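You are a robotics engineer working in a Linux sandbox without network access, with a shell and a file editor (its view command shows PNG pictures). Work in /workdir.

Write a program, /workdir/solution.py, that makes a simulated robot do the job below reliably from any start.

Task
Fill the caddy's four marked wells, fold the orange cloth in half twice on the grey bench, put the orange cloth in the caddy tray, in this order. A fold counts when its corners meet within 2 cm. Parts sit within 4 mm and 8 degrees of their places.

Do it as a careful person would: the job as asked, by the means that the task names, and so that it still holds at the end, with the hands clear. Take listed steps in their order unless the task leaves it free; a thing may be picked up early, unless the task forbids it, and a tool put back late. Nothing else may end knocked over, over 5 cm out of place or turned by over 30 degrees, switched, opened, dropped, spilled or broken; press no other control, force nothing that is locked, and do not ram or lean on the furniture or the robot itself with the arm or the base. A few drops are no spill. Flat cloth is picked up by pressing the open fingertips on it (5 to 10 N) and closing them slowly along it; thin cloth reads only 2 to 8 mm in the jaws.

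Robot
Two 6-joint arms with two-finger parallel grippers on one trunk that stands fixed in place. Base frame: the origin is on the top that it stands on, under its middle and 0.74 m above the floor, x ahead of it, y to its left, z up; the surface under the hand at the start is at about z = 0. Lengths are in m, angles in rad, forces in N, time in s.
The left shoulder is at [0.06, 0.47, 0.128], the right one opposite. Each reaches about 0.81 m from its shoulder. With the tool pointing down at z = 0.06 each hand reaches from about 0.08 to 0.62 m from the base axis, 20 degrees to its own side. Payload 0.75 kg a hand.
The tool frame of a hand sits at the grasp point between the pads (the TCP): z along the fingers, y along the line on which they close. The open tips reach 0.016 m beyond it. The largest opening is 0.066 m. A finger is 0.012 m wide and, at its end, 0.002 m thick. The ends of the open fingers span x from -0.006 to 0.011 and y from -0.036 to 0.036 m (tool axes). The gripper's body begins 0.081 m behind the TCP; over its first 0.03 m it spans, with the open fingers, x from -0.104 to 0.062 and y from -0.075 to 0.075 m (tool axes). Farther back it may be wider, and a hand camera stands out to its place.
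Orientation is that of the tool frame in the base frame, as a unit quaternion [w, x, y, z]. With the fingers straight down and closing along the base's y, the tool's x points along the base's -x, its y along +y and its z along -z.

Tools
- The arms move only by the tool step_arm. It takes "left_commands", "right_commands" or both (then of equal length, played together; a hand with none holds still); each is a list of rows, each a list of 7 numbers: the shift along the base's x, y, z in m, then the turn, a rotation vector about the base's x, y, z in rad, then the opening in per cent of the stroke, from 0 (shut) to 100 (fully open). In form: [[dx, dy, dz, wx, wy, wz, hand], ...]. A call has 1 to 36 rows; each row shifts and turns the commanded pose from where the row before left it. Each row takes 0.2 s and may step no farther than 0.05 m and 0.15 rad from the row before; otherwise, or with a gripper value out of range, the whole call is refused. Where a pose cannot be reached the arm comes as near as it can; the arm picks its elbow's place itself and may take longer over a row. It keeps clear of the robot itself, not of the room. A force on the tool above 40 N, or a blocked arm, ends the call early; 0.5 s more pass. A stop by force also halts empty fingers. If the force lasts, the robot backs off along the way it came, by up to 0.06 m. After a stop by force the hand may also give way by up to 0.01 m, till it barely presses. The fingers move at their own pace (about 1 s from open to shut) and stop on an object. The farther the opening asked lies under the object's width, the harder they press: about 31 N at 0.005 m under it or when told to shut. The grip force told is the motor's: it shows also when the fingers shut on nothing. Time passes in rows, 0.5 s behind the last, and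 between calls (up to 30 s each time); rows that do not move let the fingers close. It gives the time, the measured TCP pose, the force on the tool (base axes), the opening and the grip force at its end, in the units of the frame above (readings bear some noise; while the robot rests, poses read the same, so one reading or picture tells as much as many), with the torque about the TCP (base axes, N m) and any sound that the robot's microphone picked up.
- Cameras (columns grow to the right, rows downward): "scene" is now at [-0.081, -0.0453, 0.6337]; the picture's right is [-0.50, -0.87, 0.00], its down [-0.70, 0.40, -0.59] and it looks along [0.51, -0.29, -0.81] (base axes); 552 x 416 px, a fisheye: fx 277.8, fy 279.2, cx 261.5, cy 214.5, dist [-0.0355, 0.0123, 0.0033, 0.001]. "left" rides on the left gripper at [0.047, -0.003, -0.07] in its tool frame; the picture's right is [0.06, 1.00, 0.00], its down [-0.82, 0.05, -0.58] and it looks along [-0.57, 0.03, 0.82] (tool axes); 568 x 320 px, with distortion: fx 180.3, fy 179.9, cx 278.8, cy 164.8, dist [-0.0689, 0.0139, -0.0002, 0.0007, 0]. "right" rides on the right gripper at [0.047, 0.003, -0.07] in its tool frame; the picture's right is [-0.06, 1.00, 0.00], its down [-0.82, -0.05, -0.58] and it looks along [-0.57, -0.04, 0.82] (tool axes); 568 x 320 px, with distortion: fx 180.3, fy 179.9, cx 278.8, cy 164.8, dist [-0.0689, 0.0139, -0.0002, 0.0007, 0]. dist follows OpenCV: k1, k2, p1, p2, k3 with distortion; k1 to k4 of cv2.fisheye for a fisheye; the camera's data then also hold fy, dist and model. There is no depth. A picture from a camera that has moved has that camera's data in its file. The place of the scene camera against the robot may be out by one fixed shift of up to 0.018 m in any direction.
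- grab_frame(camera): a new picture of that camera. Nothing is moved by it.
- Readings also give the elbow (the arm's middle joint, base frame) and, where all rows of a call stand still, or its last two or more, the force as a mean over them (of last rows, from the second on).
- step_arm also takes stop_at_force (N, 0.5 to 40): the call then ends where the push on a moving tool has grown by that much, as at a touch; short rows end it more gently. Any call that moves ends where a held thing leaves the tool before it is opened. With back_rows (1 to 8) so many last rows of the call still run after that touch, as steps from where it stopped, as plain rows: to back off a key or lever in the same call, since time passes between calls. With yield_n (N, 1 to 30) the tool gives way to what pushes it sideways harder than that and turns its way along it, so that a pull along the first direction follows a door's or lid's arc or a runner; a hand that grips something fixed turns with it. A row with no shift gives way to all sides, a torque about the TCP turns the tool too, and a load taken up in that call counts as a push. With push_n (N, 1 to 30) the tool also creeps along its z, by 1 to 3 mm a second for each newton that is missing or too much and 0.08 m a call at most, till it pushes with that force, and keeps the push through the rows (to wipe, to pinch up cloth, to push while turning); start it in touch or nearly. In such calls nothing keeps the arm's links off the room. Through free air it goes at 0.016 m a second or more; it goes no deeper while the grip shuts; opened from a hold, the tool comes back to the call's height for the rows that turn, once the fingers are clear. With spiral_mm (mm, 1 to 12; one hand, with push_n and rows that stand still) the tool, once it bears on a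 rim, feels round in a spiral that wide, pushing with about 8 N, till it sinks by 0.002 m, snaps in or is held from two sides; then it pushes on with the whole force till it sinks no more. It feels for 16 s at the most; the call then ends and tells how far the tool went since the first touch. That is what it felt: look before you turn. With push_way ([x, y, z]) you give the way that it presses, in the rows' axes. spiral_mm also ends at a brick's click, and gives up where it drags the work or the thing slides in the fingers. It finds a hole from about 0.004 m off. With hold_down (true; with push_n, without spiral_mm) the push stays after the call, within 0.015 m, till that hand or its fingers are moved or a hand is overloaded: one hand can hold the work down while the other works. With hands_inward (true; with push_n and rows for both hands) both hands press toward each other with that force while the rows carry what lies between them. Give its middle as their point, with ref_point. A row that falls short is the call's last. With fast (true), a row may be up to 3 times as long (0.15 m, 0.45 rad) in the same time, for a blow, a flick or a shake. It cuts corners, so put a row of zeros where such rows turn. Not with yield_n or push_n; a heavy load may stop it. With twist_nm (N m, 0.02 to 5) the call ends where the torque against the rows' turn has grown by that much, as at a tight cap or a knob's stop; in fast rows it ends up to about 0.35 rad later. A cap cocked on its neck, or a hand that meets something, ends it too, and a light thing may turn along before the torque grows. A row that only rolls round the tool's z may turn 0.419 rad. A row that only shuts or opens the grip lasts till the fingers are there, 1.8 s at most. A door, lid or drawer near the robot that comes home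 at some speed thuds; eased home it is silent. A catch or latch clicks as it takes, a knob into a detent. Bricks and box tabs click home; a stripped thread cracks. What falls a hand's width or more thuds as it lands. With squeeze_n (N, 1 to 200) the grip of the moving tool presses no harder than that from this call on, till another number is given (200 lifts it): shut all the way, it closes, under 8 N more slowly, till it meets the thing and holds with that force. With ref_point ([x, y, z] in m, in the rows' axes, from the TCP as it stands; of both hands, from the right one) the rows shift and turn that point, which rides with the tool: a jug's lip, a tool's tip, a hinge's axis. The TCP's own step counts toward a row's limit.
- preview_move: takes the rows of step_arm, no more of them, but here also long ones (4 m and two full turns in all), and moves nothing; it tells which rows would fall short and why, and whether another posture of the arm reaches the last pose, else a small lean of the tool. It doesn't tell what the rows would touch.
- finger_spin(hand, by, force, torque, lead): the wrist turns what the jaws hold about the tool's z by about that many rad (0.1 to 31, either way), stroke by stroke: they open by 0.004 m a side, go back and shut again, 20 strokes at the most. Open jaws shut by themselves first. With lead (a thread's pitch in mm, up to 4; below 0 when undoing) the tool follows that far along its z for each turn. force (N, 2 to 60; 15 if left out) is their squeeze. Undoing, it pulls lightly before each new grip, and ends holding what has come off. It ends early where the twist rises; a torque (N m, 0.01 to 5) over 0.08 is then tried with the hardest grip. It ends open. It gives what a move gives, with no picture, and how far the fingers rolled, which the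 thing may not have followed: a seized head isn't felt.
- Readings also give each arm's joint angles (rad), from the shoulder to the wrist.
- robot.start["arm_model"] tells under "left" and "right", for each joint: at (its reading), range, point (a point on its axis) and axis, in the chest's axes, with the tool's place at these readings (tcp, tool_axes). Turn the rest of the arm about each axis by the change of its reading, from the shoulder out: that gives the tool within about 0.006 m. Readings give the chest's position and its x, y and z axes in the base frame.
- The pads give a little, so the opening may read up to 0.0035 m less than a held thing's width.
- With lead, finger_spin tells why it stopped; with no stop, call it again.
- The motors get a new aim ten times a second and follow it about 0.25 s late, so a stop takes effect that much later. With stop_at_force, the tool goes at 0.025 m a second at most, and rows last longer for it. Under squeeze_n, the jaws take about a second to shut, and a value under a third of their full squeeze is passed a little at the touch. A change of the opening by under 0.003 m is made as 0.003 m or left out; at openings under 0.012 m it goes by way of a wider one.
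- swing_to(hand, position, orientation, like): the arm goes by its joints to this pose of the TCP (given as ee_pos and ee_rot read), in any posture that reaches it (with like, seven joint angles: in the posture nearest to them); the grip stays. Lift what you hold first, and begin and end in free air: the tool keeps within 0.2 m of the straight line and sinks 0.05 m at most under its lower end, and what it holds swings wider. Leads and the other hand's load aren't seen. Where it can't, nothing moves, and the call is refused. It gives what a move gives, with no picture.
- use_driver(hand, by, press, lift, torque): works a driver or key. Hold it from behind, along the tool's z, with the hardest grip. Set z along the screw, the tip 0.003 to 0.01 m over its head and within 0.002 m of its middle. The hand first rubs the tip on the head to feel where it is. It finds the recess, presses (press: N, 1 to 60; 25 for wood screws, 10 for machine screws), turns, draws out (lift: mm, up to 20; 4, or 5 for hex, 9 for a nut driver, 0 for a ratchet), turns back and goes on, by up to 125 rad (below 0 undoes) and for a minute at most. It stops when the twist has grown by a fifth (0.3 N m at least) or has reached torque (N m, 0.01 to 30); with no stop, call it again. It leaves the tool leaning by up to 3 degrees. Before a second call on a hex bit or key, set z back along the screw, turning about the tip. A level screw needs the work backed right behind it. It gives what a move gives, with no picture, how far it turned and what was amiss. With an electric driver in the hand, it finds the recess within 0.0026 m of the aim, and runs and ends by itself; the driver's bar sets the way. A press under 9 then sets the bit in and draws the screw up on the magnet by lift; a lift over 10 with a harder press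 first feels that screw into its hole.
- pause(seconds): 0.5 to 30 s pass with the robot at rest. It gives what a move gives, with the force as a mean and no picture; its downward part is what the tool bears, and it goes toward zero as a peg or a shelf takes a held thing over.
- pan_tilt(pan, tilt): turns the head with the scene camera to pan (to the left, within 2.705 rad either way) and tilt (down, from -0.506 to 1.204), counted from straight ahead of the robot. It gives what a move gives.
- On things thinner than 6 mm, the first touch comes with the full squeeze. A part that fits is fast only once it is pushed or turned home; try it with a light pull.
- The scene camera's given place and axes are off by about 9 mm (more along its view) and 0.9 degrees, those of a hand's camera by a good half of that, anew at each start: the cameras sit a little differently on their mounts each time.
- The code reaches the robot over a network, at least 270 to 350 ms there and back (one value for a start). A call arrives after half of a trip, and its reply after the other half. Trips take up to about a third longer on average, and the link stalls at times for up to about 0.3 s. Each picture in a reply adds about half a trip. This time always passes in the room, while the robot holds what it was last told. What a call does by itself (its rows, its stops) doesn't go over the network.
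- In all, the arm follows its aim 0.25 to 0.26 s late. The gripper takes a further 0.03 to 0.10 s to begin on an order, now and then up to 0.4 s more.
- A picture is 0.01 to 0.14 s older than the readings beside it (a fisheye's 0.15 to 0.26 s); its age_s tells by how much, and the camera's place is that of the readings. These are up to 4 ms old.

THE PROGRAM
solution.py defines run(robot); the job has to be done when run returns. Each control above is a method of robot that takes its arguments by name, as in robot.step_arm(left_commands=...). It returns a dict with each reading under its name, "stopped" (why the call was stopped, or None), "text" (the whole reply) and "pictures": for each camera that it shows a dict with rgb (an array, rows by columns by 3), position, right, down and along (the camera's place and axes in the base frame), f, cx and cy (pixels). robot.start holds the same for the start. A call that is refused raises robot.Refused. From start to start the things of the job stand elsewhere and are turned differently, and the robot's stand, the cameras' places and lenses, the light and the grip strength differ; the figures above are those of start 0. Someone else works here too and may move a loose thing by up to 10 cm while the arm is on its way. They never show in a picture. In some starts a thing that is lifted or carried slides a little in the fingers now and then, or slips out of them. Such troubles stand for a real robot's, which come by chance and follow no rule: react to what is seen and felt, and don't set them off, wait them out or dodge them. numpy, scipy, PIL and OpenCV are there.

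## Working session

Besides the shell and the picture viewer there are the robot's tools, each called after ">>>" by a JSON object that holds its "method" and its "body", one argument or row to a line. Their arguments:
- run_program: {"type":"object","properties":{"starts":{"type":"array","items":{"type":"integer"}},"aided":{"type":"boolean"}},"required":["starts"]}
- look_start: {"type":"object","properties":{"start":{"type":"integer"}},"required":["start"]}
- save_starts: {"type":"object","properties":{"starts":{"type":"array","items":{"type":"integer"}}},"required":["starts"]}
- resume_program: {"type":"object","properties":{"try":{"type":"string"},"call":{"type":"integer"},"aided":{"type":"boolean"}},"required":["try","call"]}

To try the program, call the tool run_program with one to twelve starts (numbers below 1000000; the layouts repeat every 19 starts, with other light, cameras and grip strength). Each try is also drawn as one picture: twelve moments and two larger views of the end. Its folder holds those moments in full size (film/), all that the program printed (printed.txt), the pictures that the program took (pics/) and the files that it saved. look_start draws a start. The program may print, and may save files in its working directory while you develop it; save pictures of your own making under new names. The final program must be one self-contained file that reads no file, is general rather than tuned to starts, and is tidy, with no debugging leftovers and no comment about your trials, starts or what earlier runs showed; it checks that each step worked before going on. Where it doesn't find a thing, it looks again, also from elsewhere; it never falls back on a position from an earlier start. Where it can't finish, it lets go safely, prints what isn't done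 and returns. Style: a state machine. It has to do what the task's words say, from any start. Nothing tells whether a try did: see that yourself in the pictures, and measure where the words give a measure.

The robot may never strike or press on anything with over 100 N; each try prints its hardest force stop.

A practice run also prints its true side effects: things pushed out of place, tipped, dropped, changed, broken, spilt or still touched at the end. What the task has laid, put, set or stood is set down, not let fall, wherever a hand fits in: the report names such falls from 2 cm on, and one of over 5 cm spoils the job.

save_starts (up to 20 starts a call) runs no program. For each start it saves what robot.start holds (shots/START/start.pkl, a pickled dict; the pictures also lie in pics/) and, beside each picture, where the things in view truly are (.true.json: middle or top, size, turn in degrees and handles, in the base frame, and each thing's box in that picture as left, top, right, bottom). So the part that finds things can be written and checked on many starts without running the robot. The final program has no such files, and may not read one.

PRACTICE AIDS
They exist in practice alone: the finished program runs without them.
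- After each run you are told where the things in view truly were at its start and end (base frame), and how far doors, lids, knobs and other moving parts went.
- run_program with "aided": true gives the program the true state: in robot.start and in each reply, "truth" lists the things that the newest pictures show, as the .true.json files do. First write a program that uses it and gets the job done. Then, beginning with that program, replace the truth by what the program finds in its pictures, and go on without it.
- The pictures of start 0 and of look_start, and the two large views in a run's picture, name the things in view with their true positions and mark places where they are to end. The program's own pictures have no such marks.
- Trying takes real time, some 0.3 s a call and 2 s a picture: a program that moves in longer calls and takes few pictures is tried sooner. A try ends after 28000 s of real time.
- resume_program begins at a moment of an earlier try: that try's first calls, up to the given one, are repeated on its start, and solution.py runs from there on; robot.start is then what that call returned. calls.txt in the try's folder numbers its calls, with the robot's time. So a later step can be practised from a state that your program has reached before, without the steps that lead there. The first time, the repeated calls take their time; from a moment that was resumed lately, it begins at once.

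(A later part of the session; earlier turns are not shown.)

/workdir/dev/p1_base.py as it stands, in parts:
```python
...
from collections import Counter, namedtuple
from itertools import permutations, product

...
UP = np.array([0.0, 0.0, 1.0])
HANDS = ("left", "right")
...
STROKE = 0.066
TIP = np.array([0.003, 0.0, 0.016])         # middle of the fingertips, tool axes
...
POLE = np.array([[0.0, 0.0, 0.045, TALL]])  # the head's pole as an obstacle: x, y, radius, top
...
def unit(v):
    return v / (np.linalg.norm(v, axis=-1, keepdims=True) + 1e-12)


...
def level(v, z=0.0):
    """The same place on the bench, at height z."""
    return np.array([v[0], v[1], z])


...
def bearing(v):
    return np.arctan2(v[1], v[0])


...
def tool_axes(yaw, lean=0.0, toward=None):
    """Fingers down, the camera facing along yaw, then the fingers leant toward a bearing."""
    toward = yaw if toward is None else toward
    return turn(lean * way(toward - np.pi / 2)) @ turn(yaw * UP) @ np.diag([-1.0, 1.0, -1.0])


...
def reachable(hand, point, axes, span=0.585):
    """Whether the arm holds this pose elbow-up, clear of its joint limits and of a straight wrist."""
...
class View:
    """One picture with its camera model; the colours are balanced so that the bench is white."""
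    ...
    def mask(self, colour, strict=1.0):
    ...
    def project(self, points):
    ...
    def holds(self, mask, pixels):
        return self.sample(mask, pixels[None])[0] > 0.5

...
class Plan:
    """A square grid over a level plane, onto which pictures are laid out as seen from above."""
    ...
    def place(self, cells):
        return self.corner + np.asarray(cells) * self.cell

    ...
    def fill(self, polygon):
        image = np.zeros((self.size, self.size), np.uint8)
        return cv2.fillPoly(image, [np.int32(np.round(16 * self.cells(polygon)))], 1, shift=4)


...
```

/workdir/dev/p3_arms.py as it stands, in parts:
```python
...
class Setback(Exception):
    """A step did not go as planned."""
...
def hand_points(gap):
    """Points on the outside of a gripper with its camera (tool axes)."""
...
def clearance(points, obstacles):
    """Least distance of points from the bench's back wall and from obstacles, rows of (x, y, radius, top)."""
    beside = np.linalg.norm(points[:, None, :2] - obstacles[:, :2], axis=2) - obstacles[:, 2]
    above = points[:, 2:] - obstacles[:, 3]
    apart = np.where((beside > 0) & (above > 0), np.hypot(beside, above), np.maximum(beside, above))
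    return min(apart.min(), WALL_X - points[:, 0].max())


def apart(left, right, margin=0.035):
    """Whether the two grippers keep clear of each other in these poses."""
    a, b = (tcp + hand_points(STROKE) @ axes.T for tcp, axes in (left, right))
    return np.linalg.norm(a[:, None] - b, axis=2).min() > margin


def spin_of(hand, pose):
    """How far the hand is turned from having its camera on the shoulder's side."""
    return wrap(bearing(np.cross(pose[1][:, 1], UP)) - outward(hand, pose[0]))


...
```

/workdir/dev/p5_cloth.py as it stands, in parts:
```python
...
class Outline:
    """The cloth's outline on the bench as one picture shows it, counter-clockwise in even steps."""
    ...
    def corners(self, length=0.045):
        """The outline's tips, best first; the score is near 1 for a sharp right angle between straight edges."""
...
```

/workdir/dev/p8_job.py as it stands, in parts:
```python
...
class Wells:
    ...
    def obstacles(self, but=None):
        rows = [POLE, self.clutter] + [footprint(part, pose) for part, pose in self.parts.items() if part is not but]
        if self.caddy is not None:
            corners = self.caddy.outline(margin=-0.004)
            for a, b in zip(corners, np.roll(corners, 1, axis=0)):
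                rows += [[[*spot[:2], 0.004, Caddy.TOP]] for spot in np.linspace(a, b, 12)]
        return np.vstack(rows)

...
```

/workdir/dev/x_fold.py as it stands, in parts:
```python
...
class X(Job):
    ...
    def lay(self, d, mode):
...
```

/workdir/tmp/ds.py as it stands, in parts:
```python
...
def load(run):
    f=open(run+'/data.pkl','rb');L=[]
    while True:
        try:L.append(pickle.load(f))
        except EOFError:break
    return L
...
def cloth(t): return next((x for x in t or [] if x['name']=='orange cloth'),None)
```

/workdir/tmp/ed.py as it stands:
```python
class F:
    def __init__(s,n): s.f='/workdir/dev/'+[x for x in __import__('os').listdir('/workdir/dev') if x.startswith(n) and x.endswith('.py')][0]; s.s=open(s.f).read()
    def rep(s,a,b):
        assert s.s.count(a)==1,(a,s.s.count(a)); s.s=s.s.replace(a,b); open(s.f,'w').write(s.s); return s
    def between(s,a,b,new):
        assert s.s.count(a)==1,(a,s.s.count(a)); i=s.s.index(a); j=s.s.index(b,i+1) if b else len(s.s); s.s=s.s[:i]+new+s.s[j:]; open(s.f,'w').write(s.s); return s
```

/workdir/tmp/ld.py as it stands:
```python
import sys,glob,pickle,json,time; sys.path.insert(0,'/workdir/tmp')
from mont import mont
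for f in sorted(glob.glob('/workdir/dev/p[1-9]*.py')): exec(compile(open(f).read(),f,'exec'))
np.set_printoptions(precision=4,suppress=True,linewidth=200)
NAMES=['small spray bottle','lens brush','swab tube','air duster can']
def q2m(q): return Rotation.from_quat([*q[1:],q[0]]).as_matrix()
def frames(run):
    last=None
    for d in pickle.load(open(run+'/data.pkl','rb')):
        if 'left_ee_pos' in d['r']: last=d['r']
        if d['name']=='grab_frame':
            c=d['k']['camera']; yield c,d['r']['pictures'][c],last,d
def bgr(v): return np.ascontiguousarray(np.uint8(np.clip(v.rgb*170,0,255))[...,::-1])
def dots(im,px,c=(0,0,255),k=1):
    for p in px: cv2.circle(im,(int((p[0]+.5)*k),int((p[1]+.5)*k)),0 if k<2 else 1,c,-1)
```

```bash
cd /workdir; cat > tmp/t2.py <<'E'
exec(open('/workdir/tmp/ds.py').read())
D=pickle.load(open('/workdir/tmp/scene_ds.pkl','rb'))
rows=[]
for run,n,shot,t in D:
    v=View(shot)
    try: o=Outline(v,np.array([0.36,0.12,0.]),0.36,0.002)
    except Setback: continue
    own=np.array(t['own_corners']); err=level(t['centre'])-o.middle
    cs=o.corners()
    idx=[np.linalg.norm(o.points-c.tip,axis=1).argmin() for c in cs]
    ids=[]
    for c in cs:
        d=np.linalg.norm((own-c.tip-err)[:,:2],axis=1); ids.append(d.argmin() if d.min()<0.03 else -1)
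    for i,j in permutations(range(len(cs)),2):
        a,b=cs[i],cs[j]; span=np.linalg.norm(b.tip-a.tip); e=(b.tip-a.tip)/span; nn=np.cross(e,UP)
        if not 0.2<span<0.32: continue
        pts=np.roll(o.points,-idx[i],0)[:(idx[j]-idx[i])%len(o.points)]
        dev=(pts-a.tip)@nn
        if np.abs(dev).max()>0.05: continue
        sl=np.degrees(np.arccos([e@a.inward,-e@b.inward]))
        true=ids[i]>=0 and ids[j]>=0 and (ids[i]-ids[j])%2==1
        rows.append((true,run,n,round(o.area/0.275**2,2),t['lies_open'],ids[i],ids[j],round(span*1000),round(1000*np.linalg.norm(own[ids[i]]-own[ids[j]])),round(dev.max()*1000),round(dev.min()*1000),sl.round(),round(a.score,2),round(b.score,2),round(np.degrees(bearing(nn)))))
for r in sorted(rows,key=lambda r:(not r[0],r[1],r[2])): print(*r)
E
python tmp/t2.py | cut -c1-100 | awk '{print}' | sed 's/_start/s/' > tmp/o.txt; wc -l tmp/o.txt; grep -c True tmp/o.txt; grep True tmp/o.txt | head -130
```

```text
359 tmp/o.txt
156
True 017s2 65 0.47 0.42 2 3 245 236 0 -27 [37. 51.] 0.31 0.59 -129
True 019s0 155 0.74 0.75 2 3 283 268 11 -3 [37. 15.] 0.57 0.01 -57
True 019s0 155 0.74 0.75 3 0 247 238 0 -41 [68. 57.] 0.01 0.7 40
True 019s0 178 0.83 0.84 0 1 218 225 35 0 [ 34. 157.] 0.88 0.04 114
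True 019s0 178 0.83 0.84 3 0 276 278 5 -1 [42. 45.] 0.6 0.88 12
True 019s0 178 0.83 0.84 2 3 259 269 1 -10 [40. 47.] 0.09 0.6 -79
True 019s0 178 0.83 0.84 1 2 233 229 4 -9 [90. 39.] 0.04 0.09 -179
True 019s0 198 0.98 0.98 2 3 272 272 3 -5 [49. 44.] 0.72 0.64 -91
True 019s0 198 0.98 0.98 3 0 267 270 5 -2 [46. 46.] 0.64 0.47 -1
True 019s0 198 0.98 0.98 0 1 256 260 10 -1 [45. 44.] 0.47 0.24 89
True 019s0 198 0.98 0.98 1 2 270 269 7 0 [49. 38.] 0.24 0.72 176
True 019s1 146 0.77 0.72 3 0 279 271 2 -3 [45. 46.] 0.61 0.66 67
True 019s1 163 0.71 0.68 3 0 269 265 13 -2 [43. 20.] 0.67 0.25 56
True 019s1 179 0.73 0.71 3 0 272 275 16 -2 [38. 28.] 0.43 0.24 36
True 019s10 153 0.61 0.6 2 3 251 254 34 -2 [21.  7.] 0.7 0.33 -51
True 019s10 169 0.74 0.73 3 0 274 271 6 -2 [41. 41.] 0.6 0.62 31
True 019s10 185 0.97 0.96 3 0 270 273 5 -2 [45. 46.] 0.46 0.57 48
True 019s10 185 0.97 0.96 2 3 270 277 3 -2 [47. 46.] 0.44 0.46 -40
True 019s10 205 0.93 0.92 3 0 259 264 3 -2 [51. 44.] 0.29 0.69 90
True 019s10 205 0.93 0.92 2 3 256 259 10 -2 [57. 42.] 0.25 0.29 3
True 019s10 205 0.93 0.92 2 3 238 259 1 -7 [59. 63.] 0.25 0.13 0
True 019s10 205 0.93 0.92 3 0 271 264 20 -2 [31. 41.] 0.13 0.69 86
True 019s11 183 0.66 0.61 3 0 267 258 15 0 [34. 33.] 0.44 0.52 -136
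True 019s11 203 0.96 0.88 2 3 275 269 15 -1 [39. 49.] 0.64 0.3 94
True 019s11 203 0.96 0.88 3 0 255 244 3 -7 [45. 49.] 0.3 0.54 180
True 019s16 166 0.62 0.63 3 0 275 276 3 -3 [35. 44.] 0.29 0.61 45
True 019s16 183 0.62 0.63 3 0 278 275 3 -4 [36. 44.] 0.41 0.67 53
True 019s4 151 0.44 0.43 3 0 236 236 3 -29 [45. 80.] 0.65 0.27 124
True 019s4 168 0.62 0.61 3 0 273 269 8 -2 [45. 45.] 0.33 0.58 53
True 019s4 187 0.45 0.45 3 0 258 259 7 -3 [38. 33.] 0.54 0.09 54
True 019s4 208 0.65 0.61 3 0 253 243 1 -3 [37. 49.] 0.54 0.51 110
True 019s5 160 0.81 0.81 0 1 237 235 0 -5 [44. 50.] 0.82 0.45 129
True 019s5 160 0.81 0.81 3 0 272 274 3 -4 [47. 46.] 0.62 0.82 40
True 019s5 177 0.89 0.88 0 1 274 273 1 -2 [44. 48.] 0.81 0.51 134
True 019s5 177 0.89 0.88 3 0 274 275 3 -2 [45. 45.] 0.63 0.81 43
True 019s5 197 0.97 0.96 3 0 273 273 2 -5 [45. 48.] 0.82 0.6 85
True 019s5 197 0.97 0.96 0 1 268 270 13 -1 [38. 47.] 0.6 0.21 179
True 019s5 197 0.97 0.96 2 3 281 278 3 -4 [43. 44.] 0.58 0.82 -7
True 019s5 197 0.97 0.96 1 2 247 250 5 -3 [50. 45.] 0.21 0.58 -98
True 019s5 218 0.93 0.92 0 1 278 277 8 -3 [40. 41.] 0.73 0.6 -173
True 019s5 218 0.93 0.92 1 2 268 256 1 -12 [52. 34.] 0.6 0.08 -86
True 019s5 218 0.93 0.92 3 0 278 276 4 -4 [42. 44.] 0.56 0.73 91
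True 019s5 218 0.93 0.92 2 3 264 262 -1 -26 [55. 52.] 0.08 0.56 5
True 019s6 134 0.51 0.54 3 0 212 229 1 -25 [78. 59.] 0.31 0.5 64
True 019s6 150 0.75 0.78 3 0 268 273 4 -3 [43. 43.] 0.63 0.75 56
True 019s6 171 0.93 0.97 2 3 268 275 5 -2 [45. 47.] 0.6 0.57 0
True 019s6 171 0.93 0.97 3 0 261 269 4 -3 [43. 44.] 0.57 0.37 91
True 019s6 171 0.93 0.97 0 1 247 258 5 -4 [48. 52.] 0.37 0.26 179
True 019s6 171 0.93 0.97 0 1 261 258 31 -2 [41. 16.] 0.37 0.07 -174
True 019s6 171 0.93 0.97 1 2 268 270 12 -3 [40. 41.] 0.26 0.6 -93
True 019s6 171 0.93 0.97 1 2 236 270 2 -3 [81. 43.] 0.07 0.6 -91
True 019s6 191 0.78 0.81 2 3 249 258 7 -6 [56. 35.] 0.6 0.18 0
True 019s6 191 0.78 0.81 0 1 253 259 25 -1 [17. 39.] 0.46 0.31 162
True 019s6 191 0.78 0.81 1 2 269 266 18 0 [34. 32.] 0.31 0.6 -91
True 019s9 172 0.59 0.59 3 0 265 261 6 -19 [39. 50.] 0.08 0.73 50
True 019s9 192 0.44 0.45 3 0 268 272 15 -6 [37. 23.] 0.84 0.1 56
True 021s0 141 0.75 0.73 2 3 278 277 6 -2 [44. 36.] 0.7 0.54 -54
True 021s0 141 0.75 0.73 1 2 217 210 12 -15 [86. 34.] 0.02 0.7 -155
True 021s0 150 0.69 0.69 2 3 279 277 11 -1 [38. 37.] 0.78 0.72 60
True 021s0 159 0.64 0.64 3 0 201 200 16 -30 [25. 75.] 0.82 0.68 -139
True 021s0 173 0.91 0.91 0 1 247 247 47 -3 [32. 26.] 0.75 0.01 -16
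True 021s0 173 0.91 0.91 3 0 279 277 2 -3 [44. 44.] 0.7 0.75 -119
True 021s0 173 0.91 0.91 2 3 270 273 6 -2 [43. 43.] 0.65 0.7 149
True 021s0 173 0.91 0.91 1 2 212 204 9 -11 [86. 42.] 0.01 0.65 53
True 021s0 226 0.91 0.87 1 0 283 278 6 -2 [42. 43.] 0.67 0.61 -173
True 021s0 226 0.91 0.87 2 1 260 250 5 -1 [45. 46.] 0.51 0.67 95
True 021s0 259 0.5 0.5 2 3 279 276 5 -2 [42. 41.] 0.55 0.67 -177
True 021s1 119 0.4 0.39 3 0 223 215 -1 -45 [70. 58.] 0.64 0.55 76
True 021s1 132 0.55 0.54 3 0 279 275 14 -2 [37. 36.] 0.52 0.6 9
True 021s1 141 0.55 0.51 3 0 224 218 1 -12 [47. 61.] 0.71 0.77 169
True 021s1 155 0.65 0.58 3 0 282 274 13 -1 [39. 35.] 0.67 0.66 173
True 021s1 208 0.98 0.93 3 2 286 278 5 -2 [41. 45.] 0.7 0.65 92
True 021s1 208 0.98 0.93 2 1 283 275 8 -3 [40. 45.] 0.65 0.49 -173
True 021s1 208 0.98 0.93 0 3 247 225 0 -16 [61. 50.] 0.54 0.7 3
True 021s1 208 0.98 0.93 1 0 270 261 7 -3 [42. 35.] 0.49 0.54 -80
True 021s1 224 0.95 0.89 3 2 267 264 2 -4 [44. 50.] 0.68 0.53 95
True 021s1 224 0.95 0.89 1 0 286 265 8 -3 [44. 29.] 0.64 0.46 -83
True 021s1 224 0.95 0.89 2 1 268 266 6 -2 [39. 44.] 0.53 0.64 -175
True 021s1 224 0.95 0.89 0 3 257 244 -1 -16 [58. 51.] 0.46 0.68 9
True 021s10 167 0.96 0.96 3 0 272 271 4 -2 [44. 44.] 0.6 0.61 42
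True 021s10 167 0.96 0.96 2 3 275 274 2 -3 [44. 48.] 0.59 0.6 -45
True 021s11 173 0.64 0.61 3 0 281 275 8 -1 [37. 44.] 0.39 0.61 49
True 021s11 182 0.69 0.62 3 0 285 275 7 -3 [38. 44.] 0.57 0.79 175
True 021s11 234 0.89 0.81 1 0 281 258 6 -7 [44. 47.] 0.71 0.07 -91
True 021s11 234 0.89 0.81 0 3 263 263 16 -12 [40. 26.] 0.07 0.26 2
True 021s12 187 0.6 0.57 3 0 284 276 2 -2 [46. 44.] 0.71 0.66 49
True 021s12 196 0.62 0.55 3 0 276 265 1 -6 [45. 44.] 0.64 0.76 170
True 021s12 226 0.3 0.28 2 1 237 214 42 1 [62. 13.] 0.06 0.22 -169
True 021s12 240 0.3 0.28 0 3 258 255 49 0 [31. 18.] 0.02 0.72 78
True 021s12 254 0.62 0.59 2 1 249 251 14 -16 [51. 41.] 0.55 0.17 -99
True 021s12 268 0.64 0.6 2 1 267 258 14 -13 [43. 50.] 0.63 0.14 -115
True 021s16 160 0.56 0.56 3 0 276 275 3 -5 [41. 45.] 0.43 0.62 48
True 021s16 169 0.58 0.57 3 0 273 274 1 -4 [46. 45.] 0.68 0.83 180
True 021s16 187 0.58 0.56 3 0 279 276 2 -4 [42. 43.] 0.56 0.79 175
True 021s16 218 0.91 0.88 2 1 245 240 8 -2 [41. 57.] 0.54 0.14 -172
True 021s16 218 0.91 0.88 3 2 265 255 5 -1 [46. 45.] 0.44 0.54 94
True 021s16 218 0.91 0.88 1 0 229 195 26 -4 [39. 53.] 0.14 0.13 -88
True 021s16 218 0.91 0.88 0 3 254 265 16 0 [39. 40.] 0.13 0.44 0
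True 021s16 232 0.96 0.93 2 1 244 242 5 -3 [39. 62.] 0.62 0.14 -143
True 021s16 232 0.96 0.93 3 2 261 252 2 -3 [48. 49.] 0.43 0.62 125
True 021s16 232 0.96 0.93 0 3 277 270 5 -3 [35. 46.] 0.3 0.43 39
True 021s16 232 0.96 0.93 1 0 275 239 27 -9 [37. 44.] 0.14 0.3 -62
True 021s18 158 0.47 0.46 3 0 218 234 17 -4 [31. 50.] 0.66 0.26 178
True 021s18 172 0.8 0.8 0 1 261 263 24 -2 [40. 27.] 0.66 0.24 -44
True 021s18 172 0.8 0.8 3 0 269 273 7 -2 [32. 43.] 0.57 0.66 -141
True 021s18 233 0.5 0.5 2 1 273 272 10 -3 [43. 39.] 0.48 0.41 177
True 021s2 151 0.61 0.55 3 0 279 270 1 -10 [45. 56.] 0.55 0.31 56
True 021s2 160 0.61 0.55 3 0 274 263 1 -21 [44. 52.] 0.69 0.81 180
True 021s2 213 1.06 0.95 1 0 284 272 5 -2 [42. 36.] 0.75 0.24 -93
True 021s2 213 1.06 0.95 2 1 290 275 6 -2 [40. 46.] 0.67 0.75 175
True 021s2 241 1.05 0.94 0 1 275 256 4 -2 [46. 45.] 0.71 0.43 -80
True 021s2 241 1.05 0.94 1 2 269 259 3 -6 [50. 53.] 0.43 0.46 5
True 021s2 250 0.88 0.8 1 2 281 267 7 -3 [50. 38.] 0.34 0.41 -59
True 021s2 250 0.88 0.8 0 1 231 220 3 -26 [42. 50.] 0.09 0.34 -140
True 021s4 137 0.37 0.37 3 0 222 221 0 -36 [48. 75.] 0.76 0.34 120
True 021s4 151 0.63 0.61 3 0 271 264 7 -3 [49. 45.] 0.21 0.67 50
True 021s4 165 0.66 0.64 3 0 277 270 3 -3 [44. 47.] 0.55 0.46 54
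True 021s4 179 0.68 0.65 3 0 281 272 9 -2 [39. 43.] 0.43 0.58 52
True 021s4 193 0.66 0.65 3 0 233 232 3 -14 [58. 46.] 0.18 0.57 -5
True 021s4 207 0.68 0.67 3 0 234 248 2 -13 [59. 45.] 0.25 0.35 -47
True 021s4 221 0.69 0.7 3 0 282 276 6 -1 [40. 38.] 0.62 0.69 -32
True 021s5 150 0.71 0.67 3 0 251 241 5 -2 [58. 53.] 0.18 0.25 51
True 021s5 164 0.92 0.91 0 1 275 273 1 -2 [45. 47.] 0.81 0.62 131
True 021s5 164 0.92 0.91 3 0 273 275 3 -3 [45. 45.] 0.67 0.81 41
True 021s5 216 0.86 0.83 3 2 277 276 6 -3 [43. 45.] 0.63 0.71 -178
True 021s5 245 0.92 0.91 3 0 283 263 10 -2 [36. 39.] 0.6 0.58 86
True 021s5 245 0.92 0.91 0 1 276 274 5 -4 [45. 43.] 0.58 0.58 -179
True 021s5 245 0.92 0.91 1 2 266 258 3 -4 [44. 37.] 0.58 0.25 -86
True 021s5 245 0.92 0.91 2 3 237 247 0 -20 [59. 56.] 0.25 0.6 -2
True 021s5 262 0.95 0.93 1 2 271 266 3 -3 [48. 40.] 0.72 0.5 -86
```

```bash
cd /workdir; grep False tmp/o.txt | awk '$8>235 && $8<300 && $10<25 && $11>-25'
```

```text
False 017s2 31 0.4 0.36 3 -1 274 0 15 -1 [31. 55.] 0.13 0.29 90
False 017s2 48 0.32 0.29 -1 -1 238 0 10 -2 [54. 22.] 0.28 0.14 -70
False 019s0 155 0.74 0.75 -1 2 243 268 4 -24 [64. 42.] 0.4 0.57 -157
False 019s0 178 0.83 0.84 -1 2 272 269 5 -8 [51. 39.] 0.37 0.09 -180
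False 019s10 153 0.61 0.6 3 -1 253 0 0 -13 [66. 53.] 0.33 0.59 55
False 019s11 169 0.5 0.49 -1 -1 294 0 18 -4 [30. 17.] 0.31 0.12 69
False 019s11 169 0.5 0.49 -1 2 237 241 12 -15 [33. 84.] 0.31 0.03 66
False 019s11 169 0.5 0.49 -1 3 251 0 12 -13 [49. 28.] 0.12 0.67 -177
False 019s11 183 0.66 0.61 -1 3 264 0 19 0 [26. 32.] 0.75 0.44 110
False 019s16 166 0.62 0.63 -1 3 258 0 10 -12 [54. 32.] 0.51 0.29 -68
False 019s16 183 0.62 0.63 -1 3 243 0 7 -15 [64. 31.] 0.45 0.41 -59
False 019s16 183 0.62 0.63 -1 3 260 0 20 -1 [25. 26.] 0.12 0.41 -65
False 019s16 206 0.63 0.61 -1 0 266 255 4 -1 [34. 41.] 0.57 0.8 113
False 019s16 206 0.63 0.61 -1 -1 270 0 5 -10 [45. 39.] 0.07 0.57 5
False 019s4 187 0.45 0.45 -1 3 262 0 17 -2 [28. 29.] 0.65 0.54 -59
False 019s4 187 0.45 0.45 0 -1 287 259 16 -11 [24. 27.] 0.09 0.65 177
False 019s4 208 0.65 0.61 -1 3 262 0 9 -2 [39. 38.] 0.27 0.54 5
False 019s5 160 0.81 0.81 -1 3 262 0 23 0 [50. 26.] 0.14 0.62 -68
False 019s5 177 0.89 0.88 -1 3 279 0 15 -3 [53. 31.] 0.31 0.63 -62
False 019s6 150 0.75 0.78 -1 -1 262 0 21 -1 [41. 39.] 0.83 0.29 -119
False 019s9 172 0.59 0.59 -1 3 252 0 12 -2 [41. 29.] 0.57 0.08 -63
False 021s0 141 0.75 0.73 3 -1 271 0 10 -2 [35. 57.] 0.54 0.2 55
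False 021s0 150 0.69 0.69 3 -1 265 0 7 -14 [34. 55.] 0.72 0.22 169
False 021s0 150 0.69 0.69 -1 2 262 277 16 -2 [58. 34.] 0.26 0.78 -48
False 021s0 226 0.91 0.87 0 -1 242 207 4 -3 [43. 42.] 0.61 0.3 -79
False 021s0 226 0.91 0.87 -1 2 257 272 3 -8 [56. 43.] 0.3 0.51 3
False 021s0 259 0.5 0.5 -1 -1 282 0 1 -4 [44. 45.] 0.64 0.69 5
False 021s1 132 0.55 0.54 0 -1 267 275 24 0 [26. 31.] 0.6 0.17 127
False 021s11 173 0.64 0.61 -1 3 269 0 19 -2 [32. 26.] 0.58 0.39 -68
False 021s11 182 0.69 0.62 -1 3 282 0 9 -2 [30. 32.] 0.54 0.57 65
False 021s11 234 0.89 0.81 -1 1 242 348 12 -3 [42. 42.] 0.28 0.71 175
False 021s11 234 0.89 0.81 3 -1 254 0 0 -13 [62. 56.] 0.26 0.28 94
False 021s11 234 0.89 0.81 -1 -1 269 0 20 -1 [27. 52.] 0.15 0.28 89
False 021s11 234 0.89 0.81 0 -1 243 263 1 -14 [44. 62.] 0.07 0.15 -2
False 021s12 226 0.3 0.28 -1 -1 242 0 3 -23 [58. 44.] 0.17 0.35 15
False 021s12 240 0.3 0.28 0 -1 238 255 24 -10 [43. 51.] 0.02 0.26 66
False 021s12 254 0.62 0.59 -1 -1 264 0 2 -5 [57. 55.] 0.22 0.32 68
False 021s12 254 0.62 0.59 0 -1 276 273 20 -2 [13. 51.] 0.15 0.32 64
False 021s12 268 0.64 0.6 -1 -1 275 0 2 -5 [57. 50.] 0.23 0.82 51
False 021s12 268 0.64 0.6 0 -1 288 272 18 -2 [14. 46.] 0.22 0.82 47
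False 021s16 160 0.56 0.56 -1 3 248 0 19 -6 [49. 19.] 0.61 0.43 -72
False 021s16 187 0.58 0.56 -1 3 254 0 24 -7 [51. 18.] 0.62 0.56 55
False 021s16 218 0.91 0.88 -1 3 236 0 9 -11 [65. 44.] 0.22 0.44 3
False 021s16 246 0.48 0.46 3 1 280 270 18 -22 [21. 49.] 0.35 0.76 164
False 021s18 172 0.8 0.8 -1 3 279 0 1 -4 [48. 43.] 0.53 0.57 114
False 021s18 233 0.5 0.5 -1 -1 279 0 4 -3 [45. 44.] 0.66 0.68 -5
False 021s2 241 1.05 0.94 2 -1 253 242 5 -4 [37. 66.] 0.46 0.1 96
False 021s2 250 0.88 0.8 2 -1 241 241 1 -3 [41. 68.] 0.41 0.12 42
False 021s4 165 0.66 0.64 -1 3 269 0 17 -2 [29. 19.] 0.58 0.55 -63
False 021s4 179 0.68 0.65 -1 3 269 0 16 -3 [28. 27.] 0.57 0.43 -63
False 021s4 193 0.66 0.65 -1 3 276 0 19 -8 [53. 21.] 0.73 0.18 -106
False 021s4 207 0.68 0.67 -1 3 281 0 20 -4 [48. 20.] 0.71 0.25 -148
False 021s4 221 0.69 0.7 -1 3 264 0 8 -11 [44. 36.] 0.64 0.62 -136
False 021s5 150 0.71 0.67 -1 0 266 241 17 -1 [27. 49.] 0.17 0.25 47
False 021s5 216 0.86 0.83 2 -1 245 276 4 -2 [43. 31.] 0.71 0.26 -86
False 021s5 216 0.86 0.83 -1 -1 269 0 12 -15 [59. 42.] 0.26 0.23 3
False 021s5 216 0.86 0.83 -1 -1 252 0 0 -20 [62. 67.] 0.26 0.15 0
False 021s5 216 0.86 0.83 -1 3 237 0 1 -5 [50. 47.] 0.23 0.63 92
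False 021s5 216 0.86 0.83 -1 3 250 0 16 0 [25. 43.] 0.15 0.63 88
False 021s6 201 0.72 0.75 3 -1 256 0 0 -8 [50. 50.] 0.7 0.61 178
False 021s6 224 0.71 0.75 3 -1 261 0 1 -4 [37. 49.] 0.38 0.49 -98
False 021s6 238 0.75 0.77 2 -1 243 222 14 -2 [30. 44.] 0.72 0.28 -140
False 021s6 238 0.75 0.77 -1 -1 258 0 2 -6 [44. 43.] 0.28 0.6 -48
False 021s6 238 0.75 0.77 3 -1 267 0 14 -2 [42. 40.] 0.14 0.6 -51
False 021s9 167 0.7 0.71 -1 3 268 0 20 -3 [45. 21.] 0.35 0.75 -68
False 021s9 190 0.8 0.75 -1 3 268 0 19 -5 [54. 36.] 0.59 0.6 49
False 021s9 272 0.99 0.93 0 -1 259 276 12 -2 [42. 33.] 0.63 0.24 -73
False 021s9 272 0.99 0.93 -1 2 249 268 16 -9 [68. 42.] 0.24 0.66 7
```

```bash
cd /workdir; cp -r dev dev_021; cat > dev/p5_cloth.py <<'E'
# ---------------------------------------------------------------- the cloth

SIDE = 0.275                # length of the cloth's edges
INSET = 0.018               # a corner is pinched this far in along its diagonal
JAWS = 0.06                 # opening at which a pinch begins

Corner = namedtuple("Corner", "score tip inward")
Edge = namedtuple("Edge", "flaw left right span out")       # its corners as one sees them from outside
Pinch = namedtuple("Pinch", "cost corner axes")


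def fit_line(points):
    """The middle of the points, their direction from the first to the last, and how far they stray from it."""
    middle = points.mean(0)
    _, spread, axes = np.linalg.svd(points - middle, full_matrices=False)
    return middle, axes[0] * np.sign(axes[0] @ (points[-1] - points[0])), spread[1] / np.sqrt(len(points))


def crossing(a, along_a, b, along_b):
    return a + along_a * np.cross(b - a, along_b)[2] / (np.cross(along_a, along_b)[2] + 1e-12)


class Outline:
    """The cloth's outline on the bench as one picture shows it, counter-clockwise in even steps."""

    STEP = 0.002

    def __init__(self, view, middle, half, cell):
        self.plan = plan = Plan(middle, half, cell, 0.002)
        orange = np.uint8(plan.lay(view, view.mask("orange", 1.2) & view.free) > 0.5)
        contours = cv2.findContours(orange, cv2.RETR_EXTERNAL, cv2.CHAIN_APPROX_NONE)[0]
        contour = max(contours, key=cv2.contourArea, default=np.zeros((1, 1, 2), np.int32))
        self.area = cv2.contourArea(contour) * cell ** 2
        if self.area < 3e-4:
            raise Setback("the cloth is not in sight")
        points = gaussian_filter1d(plan.place(contour[::-1, 0]), 1.0, axis=0, mode="wrap")
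        length = np.r_[0, np.cumsum(np.linalg.norm(np.diff(points, axis=0), axis=1))]
        steps = np.arange(0, length[-1], self.STEP)
        self.points = np.c_[np.interp(steps, length, points[:, 0]), np.interp(steps, length, points[:, 1]), 0 * steps]
        clear = cv2.erode(np.uint8(view.free), np.ones((7, 7), np.uint8), borderValue=0)
        self.seen = view.holds(clear, view.project(self.points))
        self.seen &= np.abs(self.points - middle)[:, :2].max(1) < half - 3 * cell
        self.middle = level(plan.place(np.argwhere(plan.fill(self.points))[:, ::-1].mean(0)))
        self.view = view  #D

    def arm(self, index, side, length):
        """The outline that leads off a point to one side, as far as it is seen."""
        indices = (index + side * np.arange(2, int(length / self.STEP))) % len(self.points)
        return self.points[indices[np.cumprod(self.seen[indices]) > 0]]

    def corners(self, length=0.045):
        """The outline's tips, in its order; the score is near 1 for a sharp right angle between straight edges."""
        ahead, behind = (unit(np.roll(self.points, shift, axis=0) - self.points) for shift in (-7, 7))
        bend = np.arctan2(np.cross(-behind, ahead)[:, 2], (-behind * ahead).sum(1))
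        corners = []
        for index in np.flatnonzero((bend > 0.6) & (bend == maximum_filter1d(bend, 13, mode="wrap")) & self.seen):
            arms = [self.arm(index, side, length) for side in (1, -1)]
            if min(map(len, arms)) < 6:
                continue
            (a, along_a, stray_a), (b, along_b, stray_b) = map(fit_line, arms)
            tip, angle = crossing(a, along_a, b, along_b), np.arccos(np.clip(along_a @ along_b, -1, 1))
            blunt = np.linalg.norm(tip - self.points[index])
            flaws = np.array([(angle - 1.53) / 0.3, stray_a / 0.002, stray_b / 0.002, blunt / 0.007])
            tip = tip if blunt < 0.006 else self.points[index]
            corners.append(Corner(1 / (1 + flaws @ flaws), tip, unit(along_a + along_b)))
        return corners

    def edge(self, left, right):
        """The outline from one corner to another; the flaw is near 0 for a straight edge between square corners."""
        start, end = (np.linalg.norm(self.points - corner.tip, axis=1).argmin() for corner in (left, right))
        points = np.roll(self.points, -start, axis=0)[:(end - start) % len(self.points) + 1]
        along = unit(right.tip - left.tip)
        out = np.cross(along, UP)
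        bow = np.abs((points - left.tip) @ out).max()
        slants = np.arccos(np.clip([along @ left.inward, -along @ right.inward], -1, 1))
        flaw = (bow / 0.015) ** 2 + (((slants - 0.75) / 0.25) ** 2).sum() + 0.3 * (1 / left.score + 1 / right.score - 2)
        return Edge(flaw, left, right, np.linalg.norm(right.tip - left.tip), out)

    def hems(self):
        """The edges that may be a whole side of the cloth."""
        edges = [self.edge(*pair) for pair in permutations(self.corners(), 2)]
        return [edge._replace(flaw=edge.flaw + ((edge.span - SIDE) / 0.015) ** 2) for edge in edges]

    def sides(self):
        """The edges of the largest figure with four of the corners, or none."""
        figures = combinations(self.corners(), 4)
        best = max(figures, key=lambda c: np.cross(c[2].tip - c[0].tip, c[3].tip - c[1].tip)[2], default=())
        return [self.edge(*pair) for pair in zip(best, best[1:] + best[:1])]


def pinch_at(corner, axes):
    """The TCP that has the fingertips on the bench at a corner."""
    return corner.tip + INSET * corner.inward - axes @ TIP


def room_cost(hand, tcp, axes, obstacles):
    """Lower for more room round the open hand and a more natural posture; infinite where it cannot be done."""
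    if not (reachable(hand, tcp, axes, 0.58) and reachable(hand, tcp + 0.03 * UP, axes)):
        return np.inf
    near = np.vstack([obstacles[np.linalg.norm(obstacles[:, :2] - tcp[:2], axis=1) < 0.22], POLE])
    room = clearance(tcp + hand_points(STROKE) @ axes.T, near)
    return 0.3 * spin_of(hand, (tcp, axes)) ** 2 + max(0.0, 0.02 - room) ** 2 / 1e-4 if room > 0.003 else np.inf


def pinches(hand, corner, obstacles):
    """The ways to pinch a corner, cheapest first; both fingertips always meet the bench together."""
    options = []
    for flip, skew, lean in product((0.0, np.pi), (0.0, 0.3, -0.3, 0.6, -0.6), (0.0, 0.2, -0.2, 0.4, -0.4, 0.55, 0.7)):
        axes = tool_axes(bearing(corner.inward) + flip + skew, lean)
        cost = 30 * skew ** 4 + 2 * lean ** 2 + room_cost(hand, pinch_at(corner, axes), axes, obstacles)
        if np.isfinite(cost):
            options.append(Pinch(cost, corner, axes))
    return sorted(options, key=first)


def pinch_pair(edge, obstacles, goal=None):
    """Pinches for both hands at an edge's corners, in postures that also suit those of a goal edge; or None."""
    options = {}
    for hand, corner, target in zip(HANDS, (edge.left, edge.right), (goal.right, goal.left) if goal else (None, None)):
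        options[hand] = [plan._replace(cost=plan.cost + room_cost(hand, pinch_at(target, plan.axes), plan.axes, obstacles))
                         if goal else plan for plan in pinches(hand, corner, obstacles)]
    for pair in sorted(product(*options.values()), key=lambda pair: pair[0].cost + pair[1].cost):
        if pair[0].cost + pair[1].cost < 10 and apart(*((pinch_at(plan.corner, plan.axes), plan.axes) for plan in pair)):
            return dict(zip(HANDS, pair))
    return None
E
python - <<'E'
exec(open('/workdir/tmp/ed.py').read())
F('p1').rep("import permutations, product","import combinations, permutations, product")
F('p3').rep("def apart(left, right, margin=0.035):","def apart(left, right, margin=0.025):")
E
cat > tmp/t2.py <<'E'
exec(open('/workdir/tmp/ds.py').read())
D=pickle.load(open('/workdir/tmp/scene_ds.pkl','rb'))
for run,n,shot,t in D:
    v=View(shot)
    try: o=Outline(v,np.array([0.36,0.12,0.]),0.36,0.002)
    except Setback: continue
    own=np.array(t['own_corners']); err=level(t['centre'])-o.middle
    def id(c):
        d=np.linalg.norm((own-c.tip-err)[:,:2],axis=1); return str(d.argmin()) if d.min()<0.03 else '-'
    h=[e for e in sorted(o.hems(),key=first)[:3] if e.flaw<6]
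    s=o.sides()
    if h: print(run.replace('_start','s'),n,t['lies_open'],' '.join(f"{id(e.left)}{id(e.right)}:{e.flaw:.1f}" for e in h),'|',(''.join(id(e.left) for e in s), [round(float(e.flaw),1) for e in s],[round(1000*e.span) for e in s]) if s and max(e.flaw for e in s)<12 else '')
E
python tmp/t2.py
```

```text
017s2 31 0.36 3-:5.2 | 
019s0 178 0.84 30:0.4 -2:4.1 23:4.8 | ('230-', [3.6, 0.4, 1.0, 4.1], [259, 276, 203, 272])
019s0 198 0.98 23:0.6 30:1.0 12:1.7 | ('3012', [0.7, 1.7, 1.6, 0.5], [267, 256, 270, 272])
019s1 146 0.72 30:0.5 | 
019s1 163 0.68 30:4.4 | 
019s1 179 0.71 30:3.8 | 
019s10 169 0.73 30:0.6 | 
019s10 185 0.96 30:0.9 23:1.0 | ('230-', [0.9, 0.8, 11.7, 4.2], [270, 270, 281, 214])
019s10 205 0.92 30:2.3 30:4.7 23:4.7 | 
019s11 183 0.61 30:2.8 -3:4.6 | ('0--3', [1.6, 10.2, 4.1, 2.5], [188, 159, 264, 267])
019s11 203 0.88 23:2.1 30:3.1 | 
019s16 166 0.63 30:1.3 -3:4.2 | ('-30-', [2.9, 1.3, 0.4, 6.3], [258, 275, 182, 172])
019s16 183 0.63 30:0.9 | ('-30-', [4.6, 0.9, 0.3, 4.3], [243, 278, 192, 179])
019s16 206 0.61 -0:1.2 --:5.1 | ('--0-', [4.9, 0.8, 1.8, 11.7], [270, 266, 189, 175])
019s4 168 0.61 30:1.2 | 
019s4 187 0.45 -3:4.4 30:5.3 | 
019s4 208 0.61 -3:2.4 30:3.0 | 
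019s5 160 0.81 30:0.5 | ('-301', [6.1, 0.4, 0.8, 3.3], [262, 272, 237, 195])
019s5 177 0.88 30:0.3 01:0.5 -3:3.1 | ('-301', [3.0, 0.3, 0.5, 1.5], [279, 274, 274, 200])
019s5 197 0.96 23:0.5 30:0.5 01:2.5 | ('2301', [0.4, 0.5, 2.3, 1.7], [281, 273, 268, 247])
019s5 218 0.92 30:0.5 01:0.7 12:5.4 | ('2301', [7.7, 0.4, 0.7, 5.1], [264, 278, 278, 268])
019s6 150 0.78 30:0.6 --:3.5 | ('-30-', [1.8, 0.4, 0.3, 2.8], [194, 268, 214, 262])
019s6 171 0.97 23:0.8 30:1.7 12:1.9 | ('2301', [0.6, 0.8, 2.0, 1.7], [268, 261, 247, 268])
019s6 191 0.81 12:3.4 | 
019s9 172 0.59 30:6.0 | 
021s0 141 0.73 23:0.8 3-:3.2 | 
021s0 150 0.69 23:1.1 3-:3.7 -2:4.2 | ('-23-', [3.5, 1.0, 3.2, 2.9], [262, 279, 265, 111])
021s0 173 0.91 30:0.3 23:0.6 | 
021s0 226 0.87 10:0.7 21:1.5 -2:3.6 | ('-210', [2.2, 0.6, 0.5, 1.0], [257, 260, 283, 242])
021s0 259 0.5 23:0.6 --:0.6 | ('--23', [0.4, 0.6, 0.5, 0.6], [282, 132, 279, 139])
021s1 132 0.54 30:1.9 | 
021s1 155 0.58 30:1.7 | ('--30', [10.2, 11.3, 1.5, 11.7], [215, 285, 282, 84])
021s1 208 0.93 32:0.9 21:1.1 10:1.2 | ('0321', [3.4, 0.4, 0.8, 1.1], [247, 286, 283, 270])
021s1 224 0.89 21:0.9 32:1.0 10:2.2 | ('0321', [3.1, 0.7, 0.7, 1.7], [257, 267, 268, 286])
021s10 167 0.96 30:0.5 23:0.6 | 
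021s11 173 0.61 30:1.3 -3:4.4 | 
021s11 182 0.62 30:1.1 -3:2.5 | 
021s11 234 0.81 10:4.8 | ('03-1', [7.6, 5.1, 1.5, 4.6], [263, 254, 242, 281])
021s12 187 0.57 30:0.8 | ('-301', [11.1, 0.4, 2.8, 2.1], [247, 284, 150, 176])
021s12 196 0.55 30:0.5 | 
021s12 254 0.59 --:4.1 | ('1--2', [9.9, 3.6, 3.7, 3.2], [150, 264, 204, 249])
021s12 268 0.6 --:2.3 21:3.4 | ('1--2', [8.1, 2.3, 1.5, 3.2], [149, 275, 213, 267])
021s16 160 0.56 30:0.7 | ('301-', [0.7, 3.5, 2.0, 5.2], [276, 127, 181, 248])
021s16 169 0.57 30:0.3 | ('1-30', [1.5, 7.3, 0.3, 1.8], [182, 248, 273, 139])
021s16 187 0.56 30:0.5 | ('1-30', [1.2, 6.4, 0.4, 2.0], [182, 254, 279, 135])
021s16 218 0.88 32:1.3 03:5.5 | ('0321', [3.6, 0.8, 3.4, 7.3], [254, 265, 245, 229])
021s16 232 0.93 03:1.6 32:1.9 | ('0321', [1.6, 1.0, 3.9, 6.0], [277, 261, 244, 275])
021s16 246 0.46 31:5.5 | 
021s18 172 0.8 -3:0.7 30:1.3 01:6.0 | ('01-3', [5.0, 7.3, 0.7, 1.2], [261, 168, 279, 269])
021s18 233 0.5 --:0.5 21:1.3 | ('--21', [0.4, 0.7, 1.3, 1.0], [279, 135, 273, 127])
021s2 151 0.55 30:2.2 | ('30--', [2.1, 1.7, 8.3, 11.0], [279, 136, 167, 290])
021s2 160 0.55 30:2.5 | 
021s2 213 0.95 21:1.5 10:1.8 | 
021s2 241 0.94 01:0.6 12:1.8 | ('012-', [0.6, 1.6, 5.8, 8.3], [275, 269, 253, 291])
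021s2 250 0.8 12:1.8 | ('2-01', [5.8, 10.8, 6.8, 1.6], [241, 272, 231, 281])
021s4 151 0.61 30:1.7 | 
021s4 165 0.64 30:0.7 -3:5.7 | ('30--', [0.7, 1.6, 9.6, 5.5], [277, 190, 155, 269])
021s4 179 0.65 30:1.2 -3:4.4 | 
021s4 193 0.65 -3:5.8 | ('30--', [3.5, 4.4, 6.5, 5.8], [233, 174, 207, 276])
021s4 207 0.67 -3:5.6 | ('30--', [3.5, 6.6, 6.2, 5.4], [234, 177, 206, 281])
021s4 221 0.7 30:0.9 -3:1.6 | ('30--', [0.7, 3.3, 3.2, 1.2], [282, 182, 203, 264])
021s5 150 0.67 -0:5.5 | 
021s5 164 0.91 30:0.3 01:0.4 | ('-301', [7.3, 0.3, 0.4, 2.3], [282, 273, 275, 197])
021s5 216 0.83 32:0.5 --:4.3 2-:5.8 | ('--32', [4.1, 1.6, 0.5, 1.7], [269, 237, 277, 245])
021s5 245 0.91 01:0.6 30:1.4 12:1.7 | ('2301', [5.0, 1.1, 0.6, 1.4], [237, 283, 276, 266])
021s5 262 0.93 12:0.7 01:1.3 30:1.6 | ('2301', [1.8, 1.3, 0.7, 0.6], [262, 266, 264, 271])
021s5 276 0.97 12:0.5 23:0.7 30:0.8 | ('2301', [0.6, 0.8, 0.8, 0.4], [270, 275, 269, 272])
021s6 150 0.5 30:2.6 | 
021s6 159 0.49 30:3.4 | 
021s6 201 0.75 3-:2.7 23:3.7 -2:5.3 | ('23--', [1.8, 1.0, 3.1, 4.9], [255, 256, 142, 266])
021s6 224 0.75 3-:2.1 23:5.4 -2:5.6 | ('--23', [4.5, 5.4, 1.0, 1.3], [137, 268, 243, 261])
021s6 238 0.77 --:2.5 3-:3.3 -2:4.0 | ('---2', [1.1, 3.1, 3.9, 2.5], [258, 164, 270, 243])
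021s9 167 0.71 30:0.6 -3:4.9 | ('301-', [0.6, 1.6, 8.8, 4.7], [276, 213, 164, 268])
021s9 190 0.75 30:0.7 -3:3.0 | 
021s9 243 0.95 32:0.6 21:0.6 10:0.7 | ('0321', [1.2, 0.6, 0.5, 0.6], [271, 276, 280, 279])
021s9 272 0.93 23:1.5 30:1.7 0-:3.4 | ('-230', [5.2, 1.2, 1.5, 2.3], [249, 267, 282, 259])
021s9 300 0.83 03:0.9 10:1.0 21:2.5 | ('0321', [0.9, 10.6, 2.2, 1.0], [276, 241, 268, 272])
```

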